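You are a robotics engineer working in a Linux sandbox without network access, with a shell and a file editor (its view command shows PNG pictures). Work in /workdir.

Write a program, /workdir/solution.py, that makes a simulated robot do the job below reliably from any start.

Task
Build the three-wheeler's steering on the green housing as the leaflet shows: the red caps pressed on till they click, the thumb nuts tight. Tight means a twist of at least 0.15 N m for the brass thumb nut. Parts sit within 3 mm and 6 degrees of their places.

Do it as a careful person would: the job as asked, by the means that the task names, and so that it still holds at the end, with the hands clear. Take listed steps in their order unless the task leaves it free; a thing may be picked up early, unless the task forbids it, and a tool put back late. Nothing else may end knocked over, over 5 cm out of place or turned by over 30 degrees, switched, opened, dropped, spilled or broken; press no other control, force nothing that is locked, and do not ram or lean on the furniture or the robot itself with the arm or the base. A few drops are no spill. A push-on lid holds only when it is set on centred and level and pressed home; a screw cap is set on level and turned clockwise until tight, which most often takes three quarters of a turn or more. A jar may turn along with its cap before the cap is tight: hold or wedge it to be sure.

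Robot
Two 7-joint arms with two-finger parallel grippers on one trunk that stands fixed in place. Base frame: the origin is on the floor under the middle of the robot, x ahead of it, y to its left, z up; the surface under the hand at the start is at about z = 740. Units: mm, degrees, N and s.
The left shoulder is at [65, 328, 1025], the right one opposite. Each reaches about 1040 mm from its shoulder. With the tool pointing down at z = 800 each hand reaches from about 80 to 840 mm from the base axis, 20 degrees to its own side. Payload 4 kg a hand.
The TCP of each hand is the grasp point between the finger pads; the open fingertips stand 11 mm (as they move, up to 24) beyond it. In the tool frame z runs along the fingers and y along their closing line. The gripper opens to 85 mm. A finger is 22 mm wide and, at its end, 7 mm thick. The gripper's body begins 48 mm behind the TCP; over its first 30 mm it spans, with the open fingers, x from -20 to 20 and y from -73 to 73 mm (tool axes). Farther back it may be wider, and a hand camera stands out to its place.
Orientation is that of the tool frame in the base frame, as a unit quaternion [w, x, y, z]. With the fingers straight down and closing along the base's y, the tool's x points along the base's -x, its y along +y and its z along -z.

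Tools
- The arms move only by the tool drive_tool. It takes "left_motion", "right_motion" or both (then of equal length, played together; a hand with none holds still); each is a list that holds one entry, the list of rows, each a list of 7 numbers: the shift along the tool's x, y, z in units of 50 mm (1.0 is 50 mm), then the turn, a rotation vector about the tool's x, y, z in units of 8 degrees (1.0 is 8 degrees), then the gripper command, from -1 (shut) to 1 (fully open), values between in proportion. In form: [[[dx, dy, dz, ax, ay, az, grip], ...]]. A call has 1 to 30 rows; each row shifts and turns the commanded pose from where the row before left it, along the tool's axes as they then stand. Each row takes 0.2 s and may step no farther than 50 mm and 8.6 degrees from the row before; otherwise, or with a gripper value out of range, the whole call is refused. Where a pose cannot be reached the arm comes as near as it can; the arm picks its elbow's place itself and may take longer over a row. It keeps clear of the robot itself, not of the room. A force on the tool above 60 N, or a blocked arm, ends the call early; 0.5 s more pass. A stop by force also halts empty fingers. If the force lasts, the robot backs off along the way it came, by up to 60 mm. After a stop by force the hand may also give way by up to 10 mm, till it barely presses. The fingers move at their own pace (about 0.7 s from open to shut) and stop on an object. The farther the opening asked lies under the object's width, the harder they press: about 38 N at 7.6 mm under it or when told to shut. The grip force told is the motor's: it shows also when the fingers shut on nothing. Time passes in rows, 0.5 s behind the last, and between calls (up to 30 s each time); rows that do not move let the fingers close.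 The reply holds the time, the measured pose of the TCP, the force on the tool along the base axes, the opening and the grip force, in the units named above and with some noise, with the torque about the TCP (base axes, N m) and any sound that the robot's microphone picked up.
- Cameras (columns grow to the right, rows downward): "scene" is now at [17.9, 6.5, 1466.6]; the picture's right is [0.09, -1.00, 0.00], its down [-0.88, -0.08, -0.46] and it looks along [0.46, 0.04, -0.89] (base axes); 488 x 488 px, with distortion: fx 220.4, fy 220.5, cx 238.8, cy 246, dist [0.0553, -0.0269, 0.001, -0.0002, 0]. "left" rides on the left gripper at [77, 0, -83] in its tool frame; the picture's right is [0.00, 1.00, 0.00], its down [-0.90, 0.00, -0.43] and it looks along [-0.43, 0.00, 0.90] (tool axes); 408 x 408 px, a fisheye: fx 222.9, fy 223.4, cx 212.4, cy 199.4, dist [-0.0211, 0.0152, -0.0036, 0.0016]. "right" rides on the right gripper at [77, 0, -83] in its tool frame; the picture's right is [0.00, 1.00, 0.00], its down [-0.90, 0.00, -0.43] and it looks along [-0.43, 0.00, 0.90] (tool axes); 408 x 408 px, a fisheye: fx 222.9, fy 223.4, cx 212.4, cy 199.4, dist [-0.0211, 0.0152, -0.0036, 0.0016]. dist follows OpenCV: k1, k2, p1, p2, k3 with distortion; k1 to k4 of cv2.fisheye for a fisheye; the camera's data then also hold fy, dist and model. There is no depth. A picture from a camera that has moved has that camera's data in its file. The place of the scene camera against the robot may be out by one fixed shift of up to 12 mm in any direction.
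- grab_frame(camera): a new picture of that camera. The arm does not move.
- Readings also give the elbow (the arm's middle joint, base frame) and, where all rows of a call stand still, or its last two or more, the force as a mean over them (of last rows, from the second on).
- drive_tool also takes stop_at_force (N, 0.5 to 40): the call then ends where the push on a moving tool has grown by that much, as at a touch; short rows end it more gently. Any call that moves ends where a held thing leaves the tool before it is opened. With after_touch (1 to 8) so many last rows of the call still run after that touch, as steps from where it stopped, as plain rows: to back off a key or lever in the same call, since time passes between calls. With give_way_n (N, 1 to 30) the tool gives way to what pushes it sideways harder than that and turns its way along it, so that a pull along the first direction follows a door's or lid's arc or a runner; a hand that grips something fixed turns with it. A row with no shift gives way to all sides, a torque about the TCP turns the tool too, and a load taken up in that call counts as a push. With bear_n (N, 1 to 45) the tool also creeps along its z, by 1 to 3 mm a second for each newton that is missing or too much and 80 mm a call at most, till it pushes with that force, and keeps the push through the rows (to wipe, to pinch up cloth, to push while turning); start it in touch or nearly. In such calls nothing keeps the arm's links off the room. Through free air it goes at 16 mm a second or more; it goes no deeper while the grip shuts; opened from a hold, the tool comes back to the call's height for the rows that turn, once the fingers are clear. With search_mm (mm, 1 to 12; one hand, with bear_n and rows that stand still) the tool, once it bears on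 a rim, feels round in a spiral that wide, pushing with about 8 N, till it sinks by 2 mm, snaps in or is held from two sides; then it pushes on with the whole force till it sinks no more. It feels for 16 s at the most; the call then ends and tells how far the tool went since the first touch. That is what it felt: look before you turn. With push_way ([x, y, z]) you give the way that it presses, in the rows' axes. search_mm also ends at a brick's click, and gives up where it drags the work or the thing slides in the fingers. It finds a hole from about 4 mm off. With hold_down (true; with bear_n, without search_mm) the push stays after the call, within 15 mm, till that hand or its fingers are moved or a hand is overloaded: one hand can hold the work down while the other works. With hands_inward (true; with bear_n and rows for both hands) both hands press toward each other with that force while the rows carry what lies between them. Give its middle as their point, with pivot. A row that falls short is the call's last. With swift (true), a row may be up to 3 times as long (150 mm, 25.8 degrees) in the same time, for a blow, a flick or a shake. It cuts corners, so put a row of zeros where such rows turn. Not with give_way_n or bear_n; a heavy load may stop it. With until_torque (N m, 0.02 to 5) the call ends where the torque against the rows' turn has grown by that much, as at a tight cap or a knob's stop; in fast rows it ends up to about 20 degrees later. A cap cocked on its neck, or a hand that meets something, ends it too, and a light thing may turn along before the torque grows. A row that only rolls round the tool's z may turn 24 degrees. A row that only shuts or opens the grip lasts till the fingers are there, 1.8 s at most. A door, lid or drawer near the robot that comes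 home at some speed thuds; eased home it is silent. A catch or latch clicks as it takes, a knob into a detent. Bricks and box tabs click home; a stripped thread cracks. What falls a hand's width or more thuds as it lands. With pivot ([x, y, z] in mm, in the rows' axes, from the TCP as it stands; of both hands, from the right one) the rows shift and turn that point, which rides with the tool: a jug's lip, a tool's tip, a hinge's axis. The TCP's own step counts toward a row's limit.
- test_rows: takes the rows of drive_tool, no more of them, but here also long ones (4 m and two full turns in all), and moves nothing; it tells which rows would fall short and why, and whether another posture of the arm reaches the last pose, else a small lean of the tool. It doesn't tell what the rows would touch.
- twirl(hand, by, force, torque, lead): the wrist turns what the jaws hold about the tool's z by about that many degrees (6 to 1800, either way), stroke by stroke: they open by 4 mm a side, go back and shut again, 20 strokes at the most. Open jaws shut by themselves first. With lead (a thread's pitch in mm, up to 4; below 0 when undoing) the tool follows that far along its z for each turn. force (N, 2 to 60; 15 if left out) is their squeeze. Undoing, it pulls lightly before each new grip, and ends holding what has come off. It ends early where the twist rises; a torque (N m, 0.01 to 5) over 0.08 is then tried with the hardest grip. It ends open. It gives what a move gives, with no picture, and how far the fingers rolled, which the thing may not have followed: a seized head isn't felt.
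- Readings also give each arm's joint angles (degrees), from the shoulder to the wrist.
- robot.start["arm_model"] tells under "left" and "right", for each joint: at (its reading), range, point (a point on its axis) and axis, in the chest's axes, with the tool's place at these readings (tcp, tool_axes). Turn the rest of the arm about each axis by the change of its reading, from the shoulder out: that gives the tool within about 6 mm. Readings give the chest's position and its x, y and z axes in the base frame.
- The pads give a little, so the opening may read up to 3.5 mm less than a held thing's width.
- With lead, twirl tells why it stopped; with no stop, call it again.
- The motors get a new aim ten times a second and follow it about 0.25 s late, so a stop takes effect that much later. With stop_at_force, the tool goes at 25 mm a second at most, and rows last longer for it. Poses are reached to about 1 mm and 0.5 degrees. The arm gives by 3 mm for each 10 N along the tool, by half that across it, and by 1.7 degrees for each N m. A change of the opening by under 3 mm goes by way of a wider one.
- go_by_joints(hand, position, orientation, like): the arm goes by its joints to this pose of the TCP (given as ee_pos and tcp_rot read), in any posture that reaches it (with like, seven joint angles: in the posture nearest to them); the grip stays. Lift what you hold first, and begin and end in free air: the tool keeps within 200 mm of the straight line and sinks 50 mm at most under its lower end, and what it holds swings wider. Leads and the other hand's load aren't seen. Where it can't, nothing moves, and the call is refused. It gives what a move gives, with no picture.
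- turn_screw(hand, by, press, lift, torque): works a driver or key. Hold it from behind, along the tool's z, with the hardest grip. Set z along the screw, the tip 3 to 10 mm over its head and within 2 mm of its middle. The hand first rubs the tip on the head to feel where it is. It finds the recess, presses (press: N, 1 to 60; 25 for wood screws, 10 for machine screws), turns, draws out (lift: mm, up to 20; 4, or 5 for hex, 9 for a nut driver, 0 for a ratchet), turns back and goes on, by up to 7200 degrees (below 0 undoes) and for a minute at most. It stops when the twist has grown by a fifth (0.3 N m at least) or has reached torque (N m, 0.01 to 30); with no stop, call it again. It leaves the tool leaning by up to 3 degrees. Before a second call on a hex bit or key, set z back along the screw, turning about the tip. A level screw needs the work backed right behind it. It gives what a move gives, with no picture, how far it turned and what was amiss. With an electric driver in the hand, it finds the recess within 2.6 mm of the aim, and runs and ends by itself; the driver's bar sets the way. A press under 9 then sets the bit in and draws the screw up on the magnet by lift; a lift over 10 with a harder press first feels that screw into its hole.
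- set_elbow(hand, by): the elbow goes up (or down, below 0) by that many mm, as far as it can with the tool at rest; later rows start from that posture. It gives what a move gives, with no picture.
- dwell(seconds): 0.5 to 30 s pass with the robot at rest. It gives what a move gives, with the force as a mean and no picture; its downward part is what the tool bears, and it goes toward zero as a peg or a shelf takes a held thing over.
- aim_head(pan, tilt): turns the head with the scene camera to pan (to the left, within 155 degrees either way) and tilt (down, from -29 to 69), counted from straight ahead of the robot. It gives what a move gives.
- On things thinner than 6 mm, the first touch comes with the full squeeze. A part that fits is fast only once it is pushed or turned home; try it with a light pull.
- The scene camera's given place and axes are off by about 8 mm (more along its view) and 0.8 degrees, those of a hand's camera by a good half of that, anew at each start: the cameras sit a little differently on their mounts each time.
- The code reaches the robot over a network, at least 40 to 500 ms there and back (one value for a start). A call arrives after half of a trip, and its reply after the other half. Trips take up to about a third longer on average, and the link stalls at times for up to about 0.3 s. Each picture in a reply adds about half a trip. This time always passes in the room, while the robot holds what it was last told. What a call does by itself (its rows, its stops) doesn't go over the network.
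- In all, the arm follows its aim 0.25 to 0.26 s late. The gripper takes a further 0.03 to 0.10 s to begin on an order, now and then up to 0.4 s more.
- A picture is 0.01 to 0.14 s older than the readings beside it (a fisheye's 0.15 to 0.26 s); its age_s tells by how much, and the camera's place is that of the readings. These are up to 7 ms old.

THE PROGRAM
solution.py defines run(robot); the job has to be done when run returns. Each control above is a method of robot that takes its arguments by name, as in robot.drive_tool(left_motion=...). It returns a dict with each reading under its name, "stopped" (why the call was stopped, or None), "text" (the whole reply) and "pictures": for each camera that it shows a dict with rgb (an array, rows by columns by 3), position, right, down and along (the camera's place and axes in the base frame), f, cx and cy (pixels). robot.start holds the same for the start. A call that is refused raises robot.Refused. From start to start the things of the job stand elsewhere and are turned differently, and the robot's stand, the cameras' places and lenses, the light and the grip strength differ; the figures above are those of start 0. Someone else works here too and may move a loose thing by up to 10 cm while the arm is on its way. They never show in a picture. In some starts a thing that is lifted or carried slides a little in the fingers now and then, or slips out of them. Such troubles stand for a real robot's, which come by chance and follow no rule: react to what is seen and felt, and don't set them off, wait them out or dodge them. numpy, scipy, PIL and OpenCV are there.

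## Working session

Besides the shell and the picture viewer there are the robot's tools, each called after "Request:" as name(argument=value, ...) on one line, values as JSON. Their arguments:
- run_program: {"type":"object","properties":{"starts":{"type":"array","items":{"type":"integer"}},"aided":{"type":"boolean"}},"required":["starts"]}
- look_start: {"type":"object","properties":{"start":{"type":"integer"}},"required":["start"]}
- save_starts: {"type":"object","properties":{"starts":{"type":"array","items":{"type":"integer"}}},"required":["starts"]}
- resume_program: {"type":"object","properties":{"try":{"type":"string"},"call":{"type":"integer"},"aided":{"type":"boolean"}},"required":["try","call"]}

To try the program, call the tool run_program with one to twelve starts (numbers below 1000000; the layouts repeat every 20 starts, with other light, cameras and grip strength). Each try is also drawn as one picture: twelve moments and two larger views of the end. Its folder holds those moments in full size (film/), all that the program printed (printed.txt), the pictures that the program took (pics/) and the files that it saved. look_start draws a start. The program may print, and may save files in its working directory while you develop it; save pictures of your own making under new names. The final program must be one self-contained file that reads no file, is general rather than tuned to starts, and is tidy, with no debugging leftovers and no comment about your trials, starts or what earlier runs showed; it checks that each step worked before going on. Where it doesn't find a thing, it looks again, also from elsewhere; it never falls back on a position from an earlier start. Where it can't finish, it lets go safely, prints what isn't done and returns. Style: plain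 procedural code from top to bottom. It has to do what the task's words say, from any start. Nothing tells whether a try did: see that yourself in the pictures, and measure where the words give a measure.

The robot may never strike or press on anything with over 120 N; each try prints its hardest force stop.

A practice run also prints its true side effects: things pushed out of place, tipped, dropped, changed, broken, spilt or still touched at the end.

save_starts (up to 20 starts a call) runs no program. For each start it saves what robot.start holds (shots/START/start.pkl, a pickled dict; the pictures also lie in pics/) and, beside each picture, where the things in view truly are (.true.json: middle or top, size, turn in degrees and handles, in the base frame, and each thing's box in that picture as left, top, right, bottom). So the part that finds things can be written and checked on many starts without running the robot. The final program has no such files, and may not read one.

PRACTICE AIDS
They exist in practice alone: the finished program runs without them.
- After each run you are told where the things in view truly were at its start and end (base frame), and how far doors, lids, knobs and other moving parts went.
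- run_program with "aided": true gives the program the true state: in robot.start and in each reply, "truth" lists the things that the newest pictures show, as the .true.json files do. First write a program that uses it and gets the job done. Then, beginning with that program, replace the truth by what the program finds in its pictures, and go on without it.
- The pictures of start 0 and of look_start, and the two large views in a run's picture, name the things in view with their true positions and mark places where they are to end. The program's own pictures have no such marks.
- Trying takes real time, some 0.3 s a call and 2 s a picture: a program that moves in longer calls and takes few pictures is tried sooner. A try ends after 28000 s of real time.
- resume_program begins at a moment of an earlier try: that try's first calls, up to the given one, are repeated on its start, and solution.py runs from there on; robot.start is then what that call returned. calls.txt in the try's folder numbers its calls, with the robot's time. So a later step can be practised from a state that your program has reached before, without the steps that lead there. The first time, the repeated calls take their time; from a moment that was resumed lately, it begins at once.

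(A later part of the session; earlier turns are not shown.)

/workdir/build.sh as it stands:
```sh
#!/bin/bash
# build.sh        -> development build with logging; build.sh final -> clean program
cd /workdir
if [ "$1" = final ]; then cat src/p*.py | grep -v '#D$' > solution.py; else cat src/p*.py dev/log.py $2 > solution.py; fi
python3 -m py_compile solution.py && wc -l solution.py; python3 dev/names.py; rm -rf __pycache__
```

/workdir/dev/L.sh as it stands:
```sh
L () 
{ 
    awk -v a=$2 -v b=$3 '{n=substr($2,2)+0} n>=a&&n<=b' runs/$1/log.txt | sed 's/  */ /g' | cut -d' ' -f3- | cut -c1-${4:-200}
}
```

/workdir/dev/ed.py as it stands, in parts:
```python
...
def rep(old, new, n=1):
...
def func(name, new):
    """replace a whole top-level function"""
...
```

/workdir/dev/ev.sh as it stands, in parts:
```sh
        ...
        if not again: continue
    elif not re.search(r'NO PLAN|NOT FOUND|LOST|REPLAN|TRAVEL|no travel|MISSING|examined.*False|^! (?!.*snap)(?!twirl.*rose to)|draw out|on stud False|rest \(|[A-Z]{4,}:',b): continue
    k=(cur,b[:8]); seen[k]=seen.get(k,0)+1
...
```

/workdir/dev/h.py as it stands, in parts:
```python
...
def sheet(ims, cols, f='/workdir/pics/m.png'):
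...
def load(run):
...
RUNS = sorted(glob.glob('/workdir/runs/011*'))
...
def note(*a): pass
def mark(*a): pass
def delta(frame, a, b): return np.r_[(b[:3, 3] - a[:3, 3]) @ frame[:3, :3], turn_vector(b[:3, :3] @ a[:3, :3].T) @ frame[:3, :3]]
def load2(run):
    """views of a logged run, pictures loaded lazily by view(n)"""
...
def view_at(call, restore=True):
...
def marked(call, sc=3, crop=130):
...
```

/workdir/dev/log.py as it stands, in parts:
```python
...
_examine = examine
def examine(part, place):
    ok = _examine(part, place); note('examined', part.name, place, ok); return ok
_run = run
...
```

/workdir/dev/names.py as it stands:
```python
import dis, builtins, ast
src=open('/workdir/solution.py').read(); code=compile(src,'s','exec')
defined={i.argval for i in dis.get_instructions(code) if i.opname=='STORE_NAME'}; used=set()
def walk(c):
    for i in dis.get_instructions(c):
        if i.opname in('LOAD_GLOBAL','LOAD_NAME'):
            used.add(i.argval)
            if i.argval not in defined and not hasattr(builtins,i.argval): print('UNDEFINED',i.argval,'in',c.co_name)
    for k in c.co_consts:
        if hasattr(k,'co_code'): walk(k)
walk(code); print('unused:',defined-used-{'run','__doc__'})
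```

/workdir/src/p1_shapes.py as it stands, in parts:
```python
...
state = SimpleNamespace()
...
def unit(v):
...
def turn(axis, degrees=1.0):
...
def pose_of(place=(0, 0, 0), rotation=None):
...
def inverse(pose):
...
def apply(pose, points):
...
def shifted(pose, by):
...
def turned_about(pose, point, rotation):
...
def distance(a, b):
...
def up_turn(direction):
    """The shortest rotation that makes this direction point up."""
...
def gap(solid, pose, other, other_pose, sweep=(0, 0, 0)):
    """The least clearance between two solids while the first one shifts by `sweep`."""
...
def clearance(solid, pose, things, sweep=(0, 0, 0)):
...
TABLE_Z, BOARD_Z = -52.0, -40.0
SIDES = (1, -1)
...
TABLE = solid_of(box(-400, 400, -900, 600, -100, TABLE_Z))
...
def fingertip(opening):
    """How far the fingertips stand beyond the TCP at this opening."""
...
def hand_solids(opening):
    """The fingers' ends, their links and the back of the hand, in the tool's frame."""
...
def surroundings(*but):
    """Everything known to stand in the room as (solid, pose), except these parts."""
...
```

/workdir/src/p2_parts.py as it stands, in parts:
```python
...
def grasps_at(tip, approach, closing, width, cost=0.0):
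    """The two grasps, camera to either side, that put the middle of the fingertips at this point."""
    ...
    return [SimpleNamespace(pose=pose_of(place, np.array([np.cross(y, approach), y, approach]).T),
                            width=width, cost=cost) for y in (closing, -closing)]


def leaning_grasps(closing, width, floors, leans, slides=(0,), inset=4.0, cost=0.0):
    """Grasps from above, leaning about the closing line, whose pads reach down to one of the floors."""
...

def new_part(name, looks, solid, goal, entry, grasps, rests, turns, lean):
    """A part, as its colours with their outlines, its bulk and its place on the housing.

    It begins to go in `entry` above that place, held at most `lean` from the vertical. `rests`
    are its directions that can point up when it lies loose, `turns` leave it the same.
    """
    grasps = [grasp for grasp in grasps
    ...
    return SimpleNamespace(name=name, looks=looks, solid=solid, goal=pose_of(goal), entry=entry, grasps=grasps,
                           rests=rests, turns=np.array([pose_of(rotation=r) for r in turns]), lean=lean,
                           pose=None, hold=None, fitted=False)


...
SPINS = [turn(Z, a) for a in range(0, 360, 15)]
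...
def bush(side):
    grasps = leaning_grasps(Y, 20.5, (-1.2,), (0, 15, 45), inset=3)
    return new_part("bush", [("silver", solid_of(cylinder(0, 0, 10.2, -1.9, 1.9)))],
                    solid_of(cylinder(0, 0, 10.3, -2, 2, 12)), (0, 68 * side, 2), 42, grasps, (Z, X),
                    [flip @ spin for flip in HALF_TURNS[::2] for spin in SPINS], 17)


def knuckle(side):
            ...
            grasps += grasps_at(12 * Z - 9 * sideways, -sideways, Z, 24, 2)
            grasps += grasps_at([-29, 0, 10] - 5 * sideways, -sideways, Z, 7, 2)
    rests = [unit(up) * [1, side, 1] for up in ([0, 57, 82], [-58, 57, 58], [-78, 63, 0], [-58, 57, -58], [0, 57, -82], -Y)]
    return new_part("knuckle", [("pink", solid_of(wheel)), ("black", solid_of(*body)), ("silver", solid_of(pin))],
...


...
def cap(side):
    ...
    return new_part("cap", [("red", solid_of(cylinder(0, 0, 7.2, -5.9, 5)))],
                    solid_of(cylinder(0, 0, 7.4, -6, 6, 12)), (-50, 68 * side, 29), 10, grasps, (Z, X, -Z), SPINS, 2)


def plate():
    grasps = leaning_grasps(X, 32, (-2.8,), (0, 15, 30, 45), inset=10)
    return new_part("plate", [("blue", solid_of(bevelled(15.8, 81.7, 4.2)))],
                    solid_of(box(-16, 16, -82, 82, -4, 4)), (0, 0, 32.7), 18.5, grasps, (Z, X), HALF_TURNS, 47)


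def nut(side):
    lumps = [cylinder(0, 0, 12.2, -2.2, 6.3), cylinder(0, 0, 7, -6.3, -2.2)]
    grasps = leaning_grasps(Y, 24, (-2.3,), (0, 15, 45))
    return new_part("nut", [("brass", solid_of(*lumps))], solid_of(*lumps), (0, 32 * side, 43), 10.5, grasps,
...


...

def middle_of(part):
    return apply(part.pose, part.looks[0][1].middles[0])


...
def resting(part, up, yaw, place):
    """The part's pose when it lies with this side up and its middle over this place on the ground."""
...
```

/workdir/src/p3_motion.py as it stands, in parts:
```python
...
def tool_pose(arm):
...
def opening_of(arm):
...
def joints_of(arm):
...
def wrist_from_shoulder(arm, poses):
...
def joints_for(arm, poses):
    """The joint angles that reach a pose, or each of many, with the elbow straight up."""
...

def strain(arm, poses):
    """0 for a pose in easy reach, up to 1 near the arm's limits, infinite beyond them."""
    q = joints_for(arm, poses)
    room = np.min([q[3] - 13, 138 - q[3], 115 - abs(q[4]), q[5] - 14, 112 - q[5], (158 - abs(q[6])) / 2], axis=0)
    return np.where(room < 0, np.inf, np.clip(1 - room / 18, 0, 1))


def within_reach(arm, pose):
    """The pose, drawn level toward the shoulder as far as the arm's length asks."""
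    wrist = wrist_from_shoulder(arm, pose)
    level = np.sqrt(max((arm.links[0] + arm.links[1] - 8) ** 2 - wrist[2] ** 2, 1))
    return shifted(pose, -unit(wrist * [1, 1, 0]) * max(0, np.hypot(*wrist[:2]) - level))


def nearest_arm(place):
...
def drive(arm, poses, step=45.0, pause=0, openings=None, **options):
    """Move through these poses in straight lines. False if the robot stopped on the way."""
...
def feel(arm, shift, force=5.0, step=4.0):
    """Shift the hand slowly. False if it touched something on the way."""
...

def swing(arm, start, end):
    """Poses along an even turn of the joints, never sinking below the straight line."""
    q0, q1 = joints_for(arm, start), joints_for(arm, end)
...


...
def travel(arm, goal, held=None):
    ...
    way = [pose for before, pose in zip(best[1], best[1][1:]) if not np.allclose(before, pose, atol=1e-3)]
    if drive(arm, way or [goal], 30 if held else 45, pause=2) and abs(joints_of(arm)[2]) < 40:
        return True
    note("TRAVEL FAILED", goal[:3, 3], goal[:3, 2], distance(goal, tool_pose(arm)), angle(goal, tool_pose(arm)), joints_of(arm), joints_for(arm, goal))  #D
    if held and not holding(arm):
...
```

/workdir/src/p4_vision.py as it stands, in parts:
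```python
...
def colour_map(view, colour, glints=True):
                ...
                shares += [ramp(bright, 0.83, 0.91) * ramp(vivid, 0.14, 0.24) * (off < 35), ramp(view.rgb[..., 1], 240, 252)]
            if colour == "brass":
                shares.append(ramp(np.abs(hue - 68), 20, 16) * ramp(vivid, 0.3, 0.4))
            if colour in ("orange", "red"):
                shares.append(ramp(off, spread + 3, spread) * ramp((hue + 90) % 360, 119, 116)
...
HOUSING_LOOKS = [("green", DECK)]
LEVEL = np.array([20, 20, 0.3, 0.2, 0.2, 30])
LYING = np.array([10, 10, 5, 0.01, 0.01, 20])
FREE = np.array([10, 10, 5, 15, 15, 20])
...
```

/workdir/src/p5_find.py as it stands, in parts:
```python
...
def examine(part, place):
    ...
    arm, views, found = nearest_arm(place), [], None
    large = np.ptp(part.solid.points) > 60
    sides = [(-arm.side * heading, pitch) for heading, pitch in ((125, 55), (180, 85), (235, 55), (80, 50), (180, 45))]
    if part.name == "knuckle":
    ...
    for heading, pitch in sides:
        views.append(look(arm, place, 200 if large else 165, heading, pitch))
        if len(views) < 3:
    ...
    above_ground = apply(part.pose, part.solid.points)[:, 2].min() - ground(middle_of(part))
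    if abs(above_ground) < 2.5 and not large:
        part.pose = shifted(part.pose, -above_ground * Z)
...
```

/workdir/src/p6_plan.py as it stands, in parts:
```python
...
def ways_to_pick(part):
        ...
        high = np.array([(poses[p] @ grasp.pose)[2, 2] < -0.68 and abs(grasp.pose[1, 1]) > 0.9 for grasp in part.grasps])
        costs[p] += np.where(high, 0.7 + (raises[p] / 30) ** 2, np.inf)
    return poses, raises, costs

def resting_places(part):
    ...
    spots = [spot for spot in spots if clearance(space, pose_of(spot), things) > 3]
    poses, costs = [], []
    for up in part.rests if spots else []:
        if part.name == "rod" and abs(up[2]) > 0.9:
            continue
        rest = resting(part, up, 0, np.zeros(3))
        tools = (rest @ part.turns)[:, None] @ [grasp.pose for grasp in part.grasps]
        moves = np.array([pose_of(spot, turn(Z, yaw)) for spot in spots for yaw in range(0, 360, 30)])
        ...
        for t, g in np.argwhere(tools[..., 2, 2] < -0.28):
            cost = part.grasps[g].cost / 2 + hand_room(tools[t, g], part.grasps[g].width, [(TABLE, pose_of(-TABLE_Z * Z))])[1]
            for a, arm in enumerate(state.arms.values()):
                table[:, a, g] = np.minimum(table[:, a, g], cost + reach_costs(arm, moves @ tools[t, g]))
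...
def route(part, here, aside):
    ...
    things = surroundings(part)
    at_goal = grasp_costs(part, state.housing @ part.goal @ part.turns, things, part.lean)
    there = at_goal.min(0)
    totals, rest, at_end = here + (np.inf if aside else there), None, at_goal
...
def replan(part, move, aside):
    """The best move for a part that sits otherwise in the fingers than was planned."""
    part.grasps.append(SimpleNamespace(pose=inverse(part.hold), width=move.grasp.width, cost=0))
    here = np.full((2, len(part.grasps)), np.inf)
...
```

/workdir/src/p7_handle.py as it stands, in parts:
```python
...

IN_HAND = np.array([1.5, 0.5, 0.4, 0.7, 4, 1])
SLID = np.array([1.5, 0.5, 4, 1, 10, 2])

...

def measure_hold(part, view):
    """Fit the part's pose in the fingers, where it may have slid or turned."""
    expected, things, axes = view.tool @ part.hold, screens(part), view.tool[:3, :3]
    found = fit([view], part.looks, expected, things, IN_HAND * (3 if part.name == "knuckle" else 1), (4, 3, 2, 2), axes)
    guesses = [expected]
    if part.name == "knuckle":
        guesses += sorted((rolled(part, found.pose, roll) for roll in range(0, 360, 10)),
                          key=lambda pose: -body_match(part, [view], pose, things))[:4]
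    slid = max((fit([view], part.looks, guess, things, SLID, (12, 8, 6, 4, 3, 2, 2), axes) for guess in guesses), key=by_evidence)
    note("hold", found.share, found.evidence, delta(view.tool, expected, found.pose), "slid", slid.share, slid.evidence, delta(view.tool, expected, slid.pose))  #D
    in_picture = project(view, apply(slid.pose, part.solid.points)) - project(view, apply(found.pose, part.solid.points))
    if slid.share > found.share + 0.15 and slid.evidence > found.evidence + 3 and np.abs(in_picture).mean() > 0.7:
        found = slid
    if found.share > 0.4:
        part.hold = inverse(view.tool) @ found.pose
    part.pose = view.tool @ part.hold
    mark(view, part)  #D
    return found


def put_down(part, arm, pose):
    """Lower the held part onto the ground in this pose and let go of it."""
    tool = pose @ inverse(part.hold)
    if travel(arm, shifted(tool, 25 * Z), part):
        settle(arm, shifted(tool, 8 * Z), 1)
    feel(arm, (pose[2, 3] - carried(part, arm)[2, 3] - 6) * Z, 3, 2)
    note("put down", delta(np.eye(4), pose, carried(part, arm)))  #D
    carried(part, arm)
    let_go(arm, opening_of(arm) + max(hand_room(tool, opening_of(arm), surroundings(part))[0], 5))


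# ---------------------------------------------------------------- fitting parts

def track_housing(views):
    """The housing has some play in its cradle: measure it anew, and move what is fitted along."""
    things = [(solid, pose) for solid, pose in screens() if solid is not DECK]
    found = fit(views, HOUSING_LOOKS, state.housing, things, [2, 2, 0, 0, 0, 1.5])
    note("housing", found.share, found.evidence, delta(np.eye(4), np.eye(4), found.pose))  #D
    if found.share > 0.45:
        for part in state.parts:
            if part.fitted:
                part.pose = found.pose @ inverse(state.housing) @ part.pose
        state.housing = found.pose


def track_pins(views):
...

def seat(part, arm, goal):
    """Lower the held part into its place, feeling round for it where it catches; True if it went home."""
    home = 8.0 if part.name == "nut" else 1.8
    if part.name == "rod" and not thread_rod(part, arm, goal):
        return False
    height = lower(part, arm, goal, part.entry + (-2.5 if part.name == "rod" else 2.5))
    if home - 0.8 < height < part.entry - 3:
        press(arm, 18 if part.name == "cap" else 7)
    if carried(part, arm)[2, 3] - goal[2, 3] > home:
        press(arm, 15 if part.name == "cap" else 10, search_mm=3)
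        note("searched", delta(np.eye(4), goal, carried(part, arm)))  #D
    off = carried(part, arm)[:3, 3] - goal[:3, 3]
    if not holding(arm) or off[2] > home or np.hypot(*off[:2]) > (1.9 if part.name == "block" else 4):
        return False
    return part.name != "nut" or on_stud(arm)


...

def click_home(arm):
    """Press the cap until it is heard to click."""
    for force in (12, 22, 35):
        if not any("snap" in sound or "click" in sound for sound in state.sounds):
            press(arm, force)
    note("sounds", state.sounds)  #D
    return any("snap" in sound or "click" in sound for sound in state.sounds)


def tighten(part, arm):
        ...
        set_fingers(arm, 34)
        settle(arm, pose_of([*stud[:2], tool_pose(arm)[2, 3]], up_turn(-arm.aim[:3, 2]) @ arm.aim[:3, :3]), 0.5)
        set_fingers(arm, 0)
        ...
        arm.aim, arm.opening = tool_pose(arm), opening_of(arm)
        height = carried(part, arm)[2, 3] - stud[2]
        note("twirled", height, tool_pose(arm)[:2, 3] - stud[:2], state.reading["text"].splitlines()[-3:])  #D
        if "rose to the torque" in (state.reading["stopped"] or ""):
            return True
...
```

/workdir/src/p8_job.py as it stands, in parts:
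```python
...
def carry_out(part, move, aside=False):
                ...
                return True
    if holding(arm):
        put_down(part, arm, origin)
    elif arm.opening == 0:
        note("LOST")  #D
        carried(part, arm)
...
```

```bash
cd /workdir; L(){ awk -v a=$2 -v b=$3 '{n=substr($2,2)+0} n>=a&&n<=b' runs/$1/log.txt | sed 's/  */ /g' | cut -d' ' -f3- | cut -c1-${4:-200}; }; declare -f L > dev/L.sh; L 014_start4 228 234; echo; L 014_start7 52 58; L 014_start7 111 113; echo; L 014_start9 232 252;  L 014_start9 268 274; echo; L 014_start17 50 70; L 014_start17 100 108; echo; L 014_start8 310 352; grep rod runs/014_start8/log.txt | head -1
```

```text
#230 examined knuckle [227. 321.8 -9.3] True
#230 ? knuckle [244.3 314.6 -22.3] tilt 37 [0.1 0.6 0.8] truth [244.4 314.7 -21.9] err [-0.1 -0.1 -0.4] tilt 36 yaw -12.00
#230 MOVE left 24 cost 2.60 stand 36 tool [ 0.1 0.4 -0.9] rest None
#231 TRAVEL FAILED [235.7 289.5 64. ] [ 0.1 0.4 -0.9] 9.14 0.41 [ -6.8 80.1 22.8 2.4 2. 93.8 -81.7] [ -6.3 80.5 -0. 1.9 24.6 94.2 -82.1]
#234 no travel
#234 ===== knuckle 68.00

#53 examined reflector [-158.2 -315.6 -38.2] True
#53 ? reflector [-158. -316.1 -38. ] tilt 0 [-0. -0. 1.] truth [-158. -316.2 -37.9] err [-0. 0.1 -0.1] tilt 0 yaw 7.00
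#53 MOVE left 40 cost 0.40 stand 0 tool [ 0. -0. -1.] rest None
#55 TRAVEL FAILED [-158. -316.1 20.1] [ 0. -0. -1.] 10.74 1.71 [-57.6 71.9 -1.6 23.5 1.4 84.4 23.2] [-58.8 72.3 -0. 23.4 0. 84.2 24.3]
#58 no travel
#58 ===== reflector 0.00
#112 ! drive_tool [] stopped in row 5 (left hand): the arm was blocked (hand on the other arm); the commanded pose is now the measured one
#112 no travel
#112 ===== reflector 0.00
#113 TRAVEL FAILED [-244.7 304.8 208.5] [-0. -0. -1.] 10.96 1.27 [-28.4 -2.6 28.3 115.8 2.5 66.4 -51.8] [ 2. -0.4 0. 116.1 -0. 64.3 -48. ]

#234 examined knuckle [-31.8 508.9 -9.5] True
#234 ? knuckle [-11.9 507.9 -21.6] tilt 145 [ 0. 0.6 -0.8] truth [-11.7 508.2 -21.5] err [-0.2 -0.3 -0.1] tilt 145 yaw -13.00
#234 MOVE left 24 cost 14.41 stand 12 tool [-0.4 0.1 -0.9] rest ([-251.9 -325.8 -29.5] [-0.6 0.6 -0.6])
#237 recheck 0.73 70.62 [-0. 0.1 0. ]
#243 gripped 26.30 24 [-0.2 0. -0.1]
#245 hold 0.35 -11.68 [ 2.8 -0. 5.4 -2.5 -9.2 4.3] slid 0.84 98.42 [-0.9 3.1 15.7 -6.7 1.8 0.2]
#245 intool knuckle [ -4.3 -18.9 53.4] err [ 0.3 -0.1 1.6] tilt 151 150
#245 REPLAN (13.12 False)
#247 ! drive_tool [] stopped in row 16 (right hand): the arm was blocked (hand on the other arm); the commanded pose is now the measured one
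#247 TRAVEL FAILED [-255.5 -286.5 46.1] [ 0.7 -0.3 -0.6] 143.33 8.42 [-61.2 49. -30.1 75.6 79.4 61.5 111.9] [-85.4 58.8 -0. 73.5 71.8 47.1 104.1]
#250 put down [ 73.8 56.6 137.9 -1.6 4.8 6.5]
#251 ! drive_tool ['heard: thud'] 
#252 ===== knuckle 68.00
#270 examined knuckle [-142.9 -238.8 -7. ] True
#270 ? knuckle [-298.1 -209.4 -22. ] tilt 34 [0. 0.6 0.8] truth [-299. -209.2 -21.5] err [ 0.8 -0.2 -0.5] tilt 35 yaw -105.00
#270 MOVE left 24 cost 1.36 stand 12 tool [ 0.4 0.3 -0.9] rest None
#272 TRAVEL FAILED [-323.7 -220.3 63.4] [ 0.4 0.3 -0.9] 183.31 13.47 [-62.1 56.4 -11.4 45.6 28.5 91.2 -65.6] [-83.1 69.4 -0. 28.8 24.5 95.6 -65.5]
#274 no travel
#274 ===== knuckle 68.00

#57 gripped 40.30 40 [-0.7 -0.2 -0.7]
#59 hold 0.93 41.54 [-0. 0.5 -0. 0.1 -0.4 0.1] slid 0.95 42.31 [ 0.3 0.5 -0.5 0.2 -0.5 0.2]
#59 intool reflector [-4.7 -0.1 24.9] err [0. 0.6 0.3] tilt 0 0
#61 housing 0.93 169.40 [-0.3 -0.2 0. 0. 0. -0. ]
#61 hold 0.45 3.52 [ 0.9 0.4 0.1 -0.2 -1.9 0.8] slid 0.45 3.63 [ 0.2 0.1 1.2 0.1 -1.3 1.2]
#61 intool reflector [-5.3 -0.6 28.6] err [ 1.5 1.4 -3.3] tilt 2 0
#66 lowered [ 0.8 -0.2 3.3 -0.2 0. -0.2] [-0.6, 0.3, 0.0] True
#68 searched [ 1.8 -2.6 3.1 0.2 0. 0.4]
#70 housing 0.93 175.07 [-0.7 -0.7 0. 0. 0. 0.5]
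#70 hold 0.50 7.22 [ 0.1 0.2 0. 0.1 -0.3 0.1] slid 0.49 6.78 [0.1 0.1 0.6 0. 1.5 0.1]
#70 intool reflector [-5.8 -0.3 27.8] err [ 2.1 1.3 -2.5] tilt 1 1
#104 put down [-0.1 0. 4.6 0.1 -0.6 -0.2]
#106 ===== reflector 0.00

#316 examined rod [200.3 49. -33.6] False
#338 examined rod [201.8 84.8 -34.5] True
#338 ? rod [137.5 118.3 -20.2] tilt 166 [ 0.1 0.2 -1. ] truth [140.8 124.7 -21.8] err [-3.3 -6.4 1.7] tilt 11 yaw 66.00
#338 MOVE right 8 cost 17.77 stand 0 tool [ 0.6 -0.1 -0.8] rest ([-270.4 206. -41.9] [ 1. 0. -0.3])
#342 recheck 0.40 -0.17 [-6. -0.2 0. ]
#342 ===== rod 0.00
#350 examined rod [137.1 120.7 -29.7] True
#350 ? rod [140.2 124.5 -22.1] tilt 13 [ 0.1 -0.2 1. ] truth [140.8 124.7 -21.8] err [-0.6 -0.3 -0.3] tilt 11 yaw 66.00
#350 MOVE left 28 cost 0.08 stand 0 tool [ 0. 0.2 -1. ] rest None
#352 recheck 0.87 95.36 [ 0.5 -0.2 0. ]
   91.5 #44   ? rod [200.3  49.  -43.4] tilt 0 [0. 0. 1.] truth [140.8 124.7 -21.8] err [ 59.5 -75.7 -21.6] tilt 11 yaw 66.00
```

View /workdir/runs/014_start9/film.png

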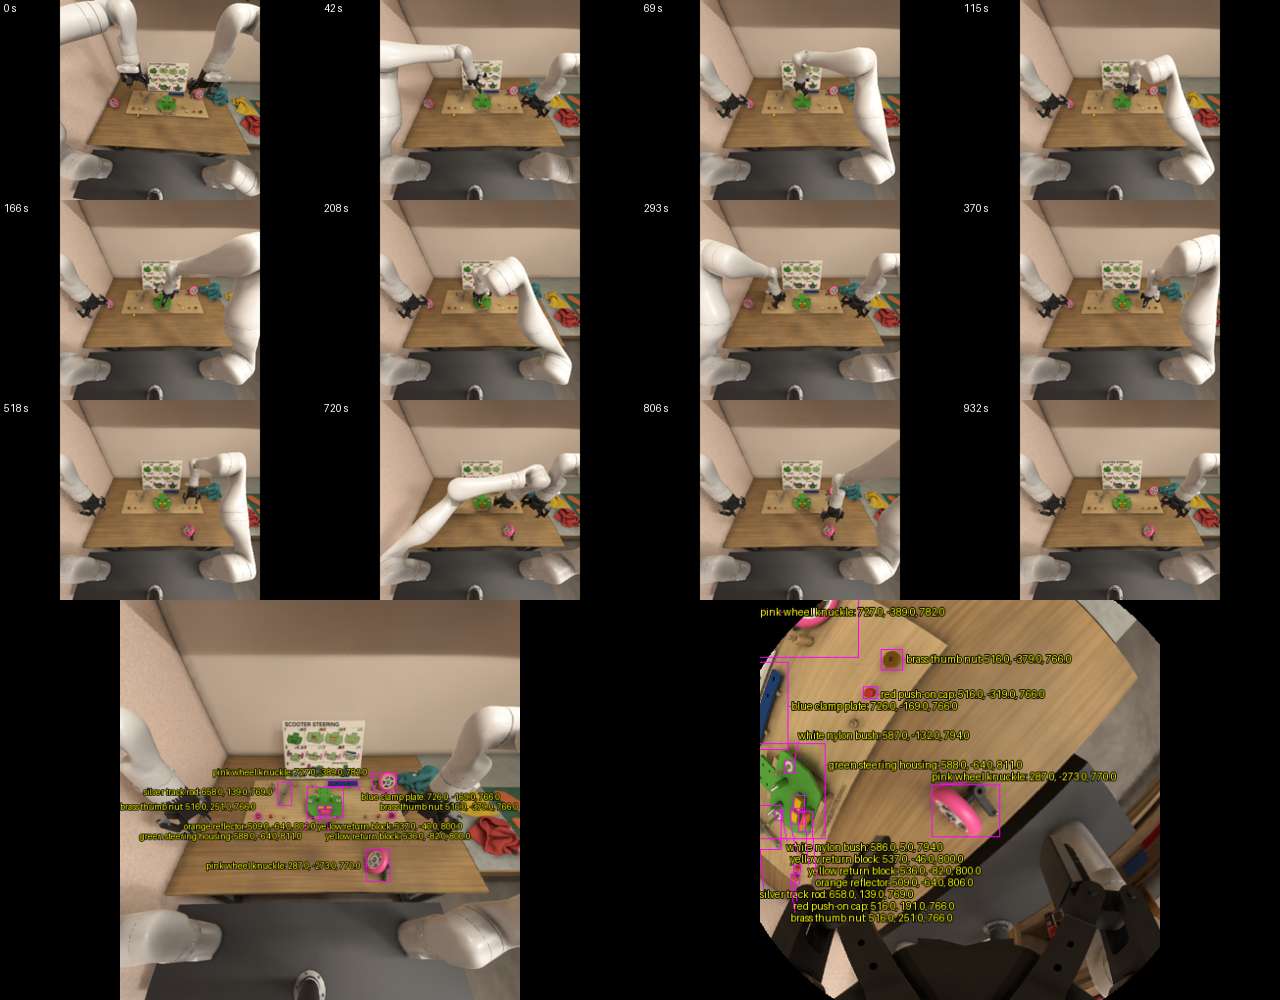

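```bash
cd /workdir && export OMP_NUM_THREADS=1 OPENBLAS_NUM_THREADS=1 && cat > dev/c16.py <<'EOF'
exec(open('dev/h.py').read())
ims=[]
for r in ['014_start17','013_start6','014_start4','014_start8','014_start1']:
    load2(r)
    calls=[D['views'][m['n']]['call'] for m in D['marks'] if m['part']==0 and D['views'][m['n']]['opening']<60][:2]
    for c in calls:
        ims.append(marked(c,3,90)); v=view_at(c,False); p=state.parts[0]
        pts=project(v,apply(p.pose,[[0,0,z] for z in (14,8,0,-8,-12)]))
        hsv=cv2.cvtColor(sample(v.rgb,pts[None])*v.arm.tint.astype(np.float32)/255,cv2.COLOR_RGB2HSV)[0]
        if c==calls[-1]: print(r,c,' '.join(f'{h:.0f}/{s:.2f}/{b:.2f}' for h,s,b in hsv))
sheet(ims[::2]+ims[1::2],5)
EOF
python3 dev/c16.py
```

```text
014_start17 61 23/0.77/0.52 25/0.86/0.46 37/0.87/0.45 45/0.92/0.42 47/0.88/0.42
013_start6 65 22/0.71/0.61 31/0.83/0.43 38/0.98/0.40 36/0.96/0.39 37/0.96/0.37
014_start4 61 24/0.81/0.67 32/0.89/0.44 36/0.97/0.42 35/0.98/0.40 35/0.98/0.38
014_start8 62 22/0.92/0.21 24/0.95/0.38 25/0.99/0.48 25/1.00/0.52 25/0.98/0.53
014_start1 61 23/0.78/0.61 32/0.93/0.41 37/1.00/0.40 36/0.98/0.39 36/0.97/0.38
```

View /workdir/pics/m.png

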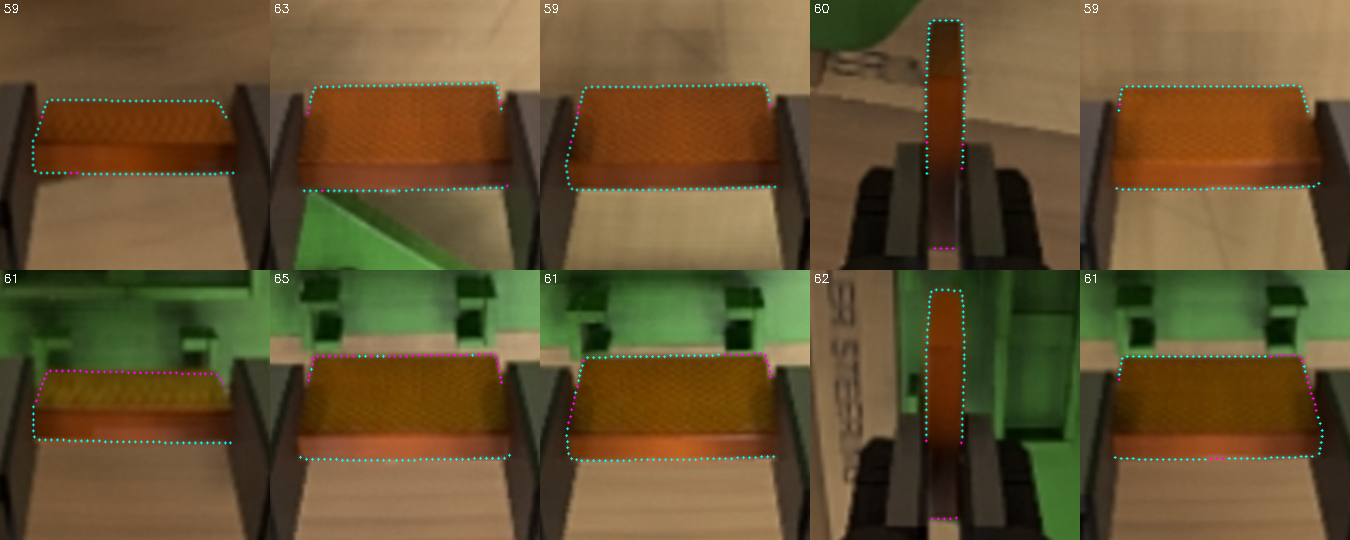

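```bash
cd /workdir && export OMP_NUM_THREADS=1 OPENBLAS_NUM_THREADS=1 && python3 - <<'EOF'
exec(open('dev/ed.py').read())
# colours
rep("""            if colour == "brass":
                shares.append(ramp(np.abs(hue - 68), 20, 16) * ramp(vivid, 0.3, 0.4))
""","""            if colour in ("orange", "brass", "yellow"):
                shares.append(ramp(np.abs(hue - 68), 20, 16) * ramp(vivid, least - 0.26, least - 0.16))
            if colour == "orange":
                shares.append(ramp(np.abs(hue - 42), 14, 10) * ramp(vivid, 0.7, 0.8) * ramp(bright, 0.62, 0.52))
""")
rep("LEVEL = np.array([20, 20, 0.3, 0.2, 0.2, 30])\n","")
# keep-out
func('strain','''
def strain(arm, poses):
    """0 for a pose in easy reach, up to 1 near the limits, infinite beyond them.

    The limits are those of the joints, and the room left to the trunk and the other arm.
    """
    q = joints_for(arm, poses)
    room = [q[3] - 13, 138 - q[3], 115 - abs(q[4]), q[5] - 14, 112 - q[5], (158 - abs(q[6])) / 2]
    for behind in (0, arm.links[2]):
        x, y, _ = np.moveaxis(apply(arm.board, poses[..., :3, 3] - behind * poses[..., :3, 2]), -1, 0)
        room += [(arm.side * y + 70 + 0.8 * np.maximum(x - 340, 0)) / 6, (x - 170) / 3]
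    room = np.min(room, axis=0)
    return np.where(room < 0, np.inf, np.clip(1 - room / 18, 0, 1))
''')
rep('''def swing(arm, start, end):
''','''def raise_elbow(arm):
    """The elbow drifts sideways as the hand turns; bring it back up."""
    if abs(joints_of(arm)[2]) > 25:
        state.reading = state.robot.set_elbow(hand=arm.name, by=300)
        note("elbow", joints_of(arm)[2], distance(arm.aim, tool_pose(arm)))  #D


def swing(arm, start, end):
''')
rep("""pause=2) and abs(joints_of(arm)[2]) < 40:
        return True
""","""pause=2):
        raise_elbow(arm)
        return True
""")
# stand-up start must be in reach too
rep("""        costs[p] += np.where(high, 0.7 + (raises[p] / 30) ** 2, np.inf)
""","""        starts = np.array([pose_of((part.pose @ grasp.pose)[:3, 3], (poses[p] @ grasp.pose)[:3, :3]) for grasp in part.grasps])
        for a, arm in enumerate(state.arms.values()):
            costs[p, a] += np.where(high & np.isfinite(reach_costs(arm, starts)), 0.7 + (raises[p] / 30) ** 2, np.inf)
""")
# deeper grips, parts let go above their places
rep("grasps = leaning_grasps(Y, 20.5, (-1.2,), (0, 15, 45), inset=3)","grasps = leaning_grasps(Y, 20.5, (-7, -1.2), (0, 15, 45), inset=3)")
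rep("for spin in SPINS], 17)","for spin in SPINS], 17, 6)")
rep("grasps = leaning_grasps(Y, 24, (-2.3,), (0, 15, 45))","grasps = leaning_grasps(Y, 24, (-5,), (0, 15, 45))")
rep("""                    (Z, X, -Z), SPINS, 2)""","""                    (Z, X, -Z), SPINS, 2, 6)""")
rep("def new_part(name, looks, solid, goal, entry, grasps, rests, turns, lean):","def new_part(name, looks, solid, goal, entry, grasps, rests, turns, lean, short=0):")
rep("""    It begins to go in `entry` above that place, held at most `lean` from the vertical. `rests`
    are its directions that can point up when it lies loose, `turns` leave it the same.
""","""    It begins to go in `entry` above that place, held at most `lean` from the vertical, and is
    let go `short` of it. `rests` are its directions that can point up when it lies loose,
    `turns` leave it the same.
""")
rep("""lean=lean,
                           pose=None""","""lean=lean,
                           short=short, pose=None""")
rep("""    at_goal = grasp_costs(part, state.housing @ part.goal @ part.turns, things, part.lean)
""","""    at_goal = grasp_costs(part, shifted(state.housing @ part.goal, part.short * Z) @ part.turns, things, part.lean)
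    at_goal[..., [grasp.askew for grasp in part.grasps]] = np.inf
""")
rep("""                            width=width, cost=cost) for y in (closing, -closing)]
""","""                            width=width, cost=cost, askew=False) for y in (closing, -closing)]


def askew(grasps, angles):
    \"\"\"The grasps tipped sideways about the fingertips: good only for fetching a part to a better spot.\"\"\"
    return [SimpleNamespace(pose=grasp.pose @ turned_about(np.eye(4), (fingertip(grasp.width) - 5) * Z, turn(X, by * s)),
                            width=grasp.width, cost=grasp.cost + 8 + by / 4, askew=True)
            for grasp in grasps for by in angles for s in SIDES]
""")
rep("width=move.grasp.width, cost=0))","width=move.grasp.width, cost=0, askew=move.grasp.askew))")
rep("""    grasps = leaning_grasps(X, 32, (-2.8,), (0, 15, 30, 45), inset=10)
""","""    grasps = leaning_grasps(X, 32, (-8, -2.8), (0, 15, 30, 45), inset=10)
    grasps += askew(leaning_grasps(X, 32, (-7.5,), (0, 15, 30), (0, 20, -20), 10), (13,))
""")
func('measure_hold','''
def measure_hold(part, view):
    """Fit the part's pose in the fingers, where it may have slid down or turned."""
    expected, things, closing = view.tool @ part.hold, screens(part), view.tool[:3, 1]
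    level = unit(np.cross(closing, Z))
    axes = np.array([level, closing, np.cross(level, closing)]).T
    scale = 3 if is_large(part) else 1
    found = fit([view], part.looks, expected, things, scale * IN_HAND, (4, 3, 2, 2), axes)
    guesses = [shifted(expected, -down * axes[:, 2]) for down in (0, 3, 7)]
    if part.name == "knuckle":
        wheel = fit([view], part.looks[:1], expected, things, scale * SLID, (16, 12, 8, 4), axes)
        guesses += sorted((rolled(part, wheel.pose, roll) for roll in range(0, 360, 10)),
                          key=lambda pose: -body_match(part, [view], pose, things))[:4]
    slid = max((fit([view], part.looks, guess, things, scale * SLID, (4 * scale, 4, 3, 2, 2), axes) for guess in guesses),
               key=by_evidence)
    note("hold", found.share, found.evidence, delta(view.tool, expected, found.pose), "slid", slid.share, slid.evidence, delta(view.tool, expected, slid.pose))  #D
    sunk = expected[2, 3] - slid.pose[2, 3] > 1.7
    if slid.share > found.share + (-0.05 if sunk else 0.15):
        found = slid
    if found.share > 0.4:
        part.hold = inverse(view.tool) @ found.pose
    part.pose = view.tool @ part.hold
    mark(view, part)  #D
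''')
rep("""IN_HAND = np.array([1.5, 0.5, 0.4, 0.7, 4, 1])
SLID = np.array([1.5, 0.5, 4, 1, 10, 2])""","""IN_HAND = np.array([0.8, 0.5, 0.25, 0.5, 1.5, 0.7])
SLID = np.array([0.35, 0.5, 4, 0.7, 4, 1])""")
rep('''def middle_of(part):
''','''def is_large(part):
    return np.ptp(part.solid.points) > 60


def middle_of(part):
''')
rep("""    large = np.ptp(part.solid.points) > 60
""","")
rep("200 if large else 165","200 if is_large(part) else 165")
rep("< 2.5 and not large:","< 2.5 and not is_large(part):")
rep("def examine(part, place):\n    \"\"\"Look","def examine(part, place, follow=True):\n    \"\"\"Look")
rep("""    part.pose = found.pose
    above_ground =""","""    part.pose = found.pose
    if follow and (np.linalg.norm(middle_of(part) - place) > 35 or found.share < 0.65):
        return examine(part, middle_of(part), False)
    above_ground =""")
rep("""def examine(part, place):
    ok = _examine(part, place);""","""def examine(part, place, *a):
    ok = _examine(part, place, *a);""")
func('put_down','''
def put_down(part, arm, pose):
    """Lower the held part onto the ground in this pose and let go of it; False if it was not got there."""
    tool = pose @ inverse(part.hold)
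    if not travel(arm, shifted(tool, 25 * Z), part):
        return False
    set_down(part, arm)
    return True


def set_down(part, arm):
    """Lower the held part until it rests on whatever is under it, and let go."""
    for _ in range(3):
        height = apply(carried(part, arm), part.solid.points)[:, 2].min() - TABLE_Z
        feel(arm, -(height + 6) * Z, 3, 2)
        if clearance(part.solid, carried(part, arm), surroundings(part)) < 12:
            break
    note("set down", part.pose[:3, 3], clearance(part.solid, part.pose, surroundings(part)))  #D
    let_go(arm, opening_of(arm) + max(hand_room(shifted(arm.aim, Z), opening_of(arm), surroundings(part))[0], 5))
''')
func('seat','''
def seat(part, arm, goal):
    """Lower the held part into its place, feeling round for it where it catches; True if it went home."""
    if part.name == "rod" and not thread_rod(part, arm, goal):
        return False
    height = lower(part, arm, goal, part.entry + (-2.5 if part.name == "rod" else 2.5))
    if part.short + 1 < height < part.entry - 3:
        press(arm, 18 if part.name == "cap" else 7)
    if carried(part, arm)[2, 3] - goal[2, 3] > part.short + 1.8 and not clicked():
        press(arm, 15 if part.name == "cap" else 10, search_mm=3)
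        note("searched", delta(np.eye(4), goal, carried(part, arm)))  #D
    x, y, height = carried(part, arm)[:3, 3] - goal[:3, 3] - part.short * Z
    if not holding(arm) or height > 5.5 or np.hypot(x, y) > (2.2 if part.name == "block" else 5):
        return False
    return clicked() or (height < 1.8 and part.name != "nut") or caught(arm)
''')
func('on_stud','''
def caught(arm):
    """Whether the held part resists a small push to the side, as it does on a pin or in a slot."""
    start = arm.aim
    free = feel(arm, 4 * X, 4, 0.7)
    drive(arm, [start], 2)
    note("caught", not free)  #D
    return not free


def clicked():
    return any("snap" in sound for sound in state.sounds)
''')
func('click_home','''
def click_home(arm):
    """Press the cap until it is heard to click."""
    for force in (12, 22, 35):
        if not clicked():
            press(arm, force)
    return clicked()
''')
rep("pose_of([*stud[:2], tool_pose(arm)[2, 3]], up_turn","pose_of(stud + (fingertip(24) - 0.5) * Z, up_turn")
rep("""        height = carried(part, arm)[2, 3] - stud[2]
        note("twirled", height, tool_pose(arm)[:2, 3] - stud[:2], state.reading["text"].splitlines()[-3:])  #D
""","""        note("twirled", tool_pose(arm)[:3, 3] - stud, state.reading.get("fingers rolled"))  #D
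""")
rep("""    if holding(arm):
        put_down(part, arm, origin)
    elif arm.opening == 0:
""","""    if holding(arm) and not put_down(part, arm, origin) and holding(arm):
        set_down(part, arm)
    if arm.opening == 0:
""")
EOF
sed -i 's/on stud False/caught False/' dev/ev.sh
cat > dev/c17.py <<'EOF'
exec(open('dev/h.py').read())
def why(p):
    things=surroundings(p); names={id(v):k for k,v in globals().items() if isinstance(v,SimpleNamespace) and k.isupper()}; names.update({id(q.solid):q.name for q in state.parts}); out=[]
    for pose in p.pose@p.turns:
      for g in p.grasps:
        t=pose@g.pose
        if t[2,2]>-.29: continue
        arm=min(state.arms.values(),key=lambda a:(reach_costs(a,t),np.linalg.norm(wrist_from_shoulder(a,t))))
        over=np.linalg.norm(wrist_from_shoulder(arm,t))-730
        c=[min((gap(s,t,*th,-35*t[:3,2]),names.get(id(th[0]),'cloth')) for th in things) for s in hand_solids(g.width+5.5)]
        out.append((min(c[0][0],c[1][0]-1.5,c[2][0]-6,-over),f"w{g.width} sk{g.askew} z{t[:3,2]} over {over:.0f} rc {float(reach_costs(arm,t)):.1f} "+' '.join(f'{a:.0f}{b}' for a,b in c)))
    for o in sorted(out,key=lambda o:-o[0])[:5]: print(o[1])
def chain(p):
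    o=p.name
    for k in range(5):
        m=plan(p)
        if m is None: print(o,'NONE'); why(p); return
        tool=m.pose@m.grasp.pose
        o+=f" {m.arm.name[0]}w{m.grasp.width:.0f}{'k'*m.grasp.askew} l{np.degrees(np.arccos(-tool[2,2]*.99999)):.0f}"+(f' s{m.stand_up}' if m.stand_up else '')+f' c{m.cost:.1f}'
        if m.rest is None: break
        p.pose=m.rest; o+=f' ->{middle_of(p)[:2].round()}{p.pose[2,:3].round(1)}'
    print(o)
if __name__=='__main__' and len(sys.argv)==1:
    load2('014_start1')
    for p in state.parts[10:]: chain(p); p.pose=p.goal
    load2('014_start4')
    for p in state.parts[5:7]: chain(p); p.pose=p.goal
    for i,k in ((2,6),(0,5),(1,5)):
        r=RUNS[i]; vs,tr=load(r); state.cloth=spot_cloth([v for v in vs if v.tag in('over','cal')])
        for n,(p,q) in enumerate(zip(state.parts,pickle.load(open(f'dev/poses{r[-2:]}.pkl','rb')))): p.pose=q if n>=k else p.goal
        print(r[-2:],state.arms[1].board[:3,3],state.parts[k].pose[:3].T.ravel())
        for p in state.parts[k:8]: chain(p); p.pose=p.goal
EOF
python3 dev/c17.py
```

```text
plate NONE
w32 skTrue z[ 0.23  0.49 -0.84] over -33 rc 0.5 2BOARD 15BOARD 23BOARD
w32 skTrue z[ 0.23  0.49 -0.84] over -33 rc 0.5 2BOARD 15BOARD 23BOARD
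w32 skTrue z[ 0.23  0.49 -0.84] over -30 rc 0.5 2BOARD 11knuckle 14BOARD
w32 skTrue z[ 0.23  0.49 -0.84] over -30 rc 0.5 2BOARD 11knuckle 30knuckle
w32 skTrue z[ 0.23  0.49 -0.84] over -30 rc 0.5 2BOARD 11knuckle 30knuckle
nut lw24 l0 c0.0
nut rw24 l0 c2.7
knuckle lw24 l15 s48 c3.4
knuckle rw24 l37 c0.8
25 [586.23  35.74 791.82] [   0.56    0.83    0.04   -0.01   -0.05    1.      0.83   -0.56   -0.02  286.89 -226.04    9.29]
knuckle NONE
w7 skFalse z[ 0.29  0.45 -0.84] over -17 rc 0.7 23LEAFLET 36LEAFLET 22LEAFLET
w7 skFalse z[ 0.29  0.45 -0.84] over -17 rc 0.7 23LEAFLET 36LEAFLET 10LEAFLET
w24 skFalse z[ 0.49  0.74 -0.46] over -54 rc 1.9 -1LEAFLET 18LEAFLET 26BOARD
w24 skFalse z[ 0.49  0.74 -0.46] over -54 rc 1.9 -1LEAFLET 18LEAFLET 15TABLE
w24 skFalse z[ 0.4   0.62 -0.68] over -35 rc 1.1 -2LEAFLET 13LEAFLET 15LEAFLET
rod lw28 l0 c0.0
20 [636.26 136.21 791.62] [ -0.97   0.23  -0.01   0.18   0.8    0.58   0.14   0.56  -0.82 146.49 433.55 -26.86]
knuckle lw24 l35 c13.9 ->[-215.  100.][-0.6  0.6 -0.6] lw24 l55 c7.8 ->[-215.  100.][-0.6  0.6  0.6] lw24 l45 c1.1
knuckle rw24 l50 c7.6 ->[-215. -400.][-0.6 -0.6  0.6] rw24 l45 c1.1
rod lw28 l15 c1.2
22 [636.31  35.82 791.81] [ -0.64   0.03  -0.77  -0.77   0.03   0.64   0.04   1.     0.01 176.88 470.15 -42.3 ]
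knuckle lw24 l18 s48 c10.4 ->[-215.  300.][-0.6  0.6  0.6] lw24 l45 c1.1
knuckle rw24 l13 s24 c1.4
rod lw28 l16 c12.2 ->[-215.  100.][1.  0.  0.2] lw28 l31 c4.7
```

```bash
cd /workdir && export OMP_NUM_THREADS=1 OPENBLAS_NUM_THREADS=1 && python3 - <<'EOF'
exec(open('dev/ed.py').read())
rep("""            grasps += grasps_at([-29, 0, 10] - 5 * sideways, -sideways, Z, 7, 2)
""","""            for x, y in ((-29, 0), (-19, -2 * side)):
                grasps += grasps_at([x, y, 10.3] - 5 * sideways, -sideways, Z, 7, 2)
""")
rep("""            cost = part.grasps[g].cost / 2 + hand_room(tools[t, g], part.grasps[g].width, [(TABLE, pose_of(-TABLE_Z * Z))])[1]
""","""            cost = part.grasps[g].cost / 2 + hand_room(tools[t, g], part.grasps[g].width, bare_table)[1]
""")
rep("""    poses, costs = [], []
    for up in part.rests""","""    bare_table, poses, costs = [(TABLE, pose_of(-TABLE_Z * Z))], [], []
    for up in part.rests""")
rep("""        rest = resting(part, up, 0, np.zeros(3))
""","""        rest = pose_of(rotation=up_turn(up))
        middle, foot = apply(rest, part.looks[0][1].middles[0]), apply(rest, part.solid.points)[:, 2].min()
        rest = shifted(rest, [-middle[0], -middle[1], (12 if part.name == "plate" else 0) - foot])
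""")
func('resting','')
EOF
tail -5 src/p2_parts.py; python3 dev/c17.py; ./build.sh
```

```text
        if (BEARINGS @ [place[0], place[1], height - 1] <= bounds).all():
            top = max(top, height)
    return top


plate rw32k l20 c17.0 ->[-215. -100.][0. 0. 1.] lw32 l0 c0.0
nut lw24 l0 c0.0
nut rw24 l0 c2.7
knuckle lw24 l15 s48 c3.4
knuckle rw24 l37 c0.8
25 [586.23  35.74 791.82] [   0.56    0.83    0.04   -0.01   -0.05    1.      0.83   -0.56   -0.02  286.89 -226.04    9.29]
knuckle rw7 l33 c26.3 ->[-260. -100.][0. 1. 0.] lw7 l60 c20.8 ->[-260.  100.][-0.8 -0.6  0. ] lw24 l67 c6.1
rod lw28 l0 c0.0
20 [636.26 136.21 791.62] [ -0.97   0.23  -0.01   0.18   0.8    0.58   0.14   0.56  -0.82 146.49 433.55 -26.86]
knuckle lw24 l35 c13.9 ->[-215.  100.][-0.6  0.6 -0.6] lw24 l55 c7.8 ->[-215.  100.][-0.6  0.6  0.6] lw24 l45 c1.1
knuckle rw24 l50 c7.6 ->[-215. -400.][-0.6 -0.6  0.6] rw24 l45 c1.1
rod lw28 l15 c1.2
22 [636.31  35.82 791.81] [ -0.64   0.03  -0.77  -0.77   0.03   0.64   0.04   1.     0.01 176.88 470.15 -42.3 ]
knuckle lw24 l18 s48 c10.4 ->[-215.  300.][-0.6  0.6  0.6] lw24 l45 c1.1
knuckle rw24 l13 s24 c1.4
rod lw28 l16 c12.2 ->[-215.  100.][1.  0.  0.2] lw28 l31 c4.7
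1711 solution.py
unused: {'copy', 'os'}
```

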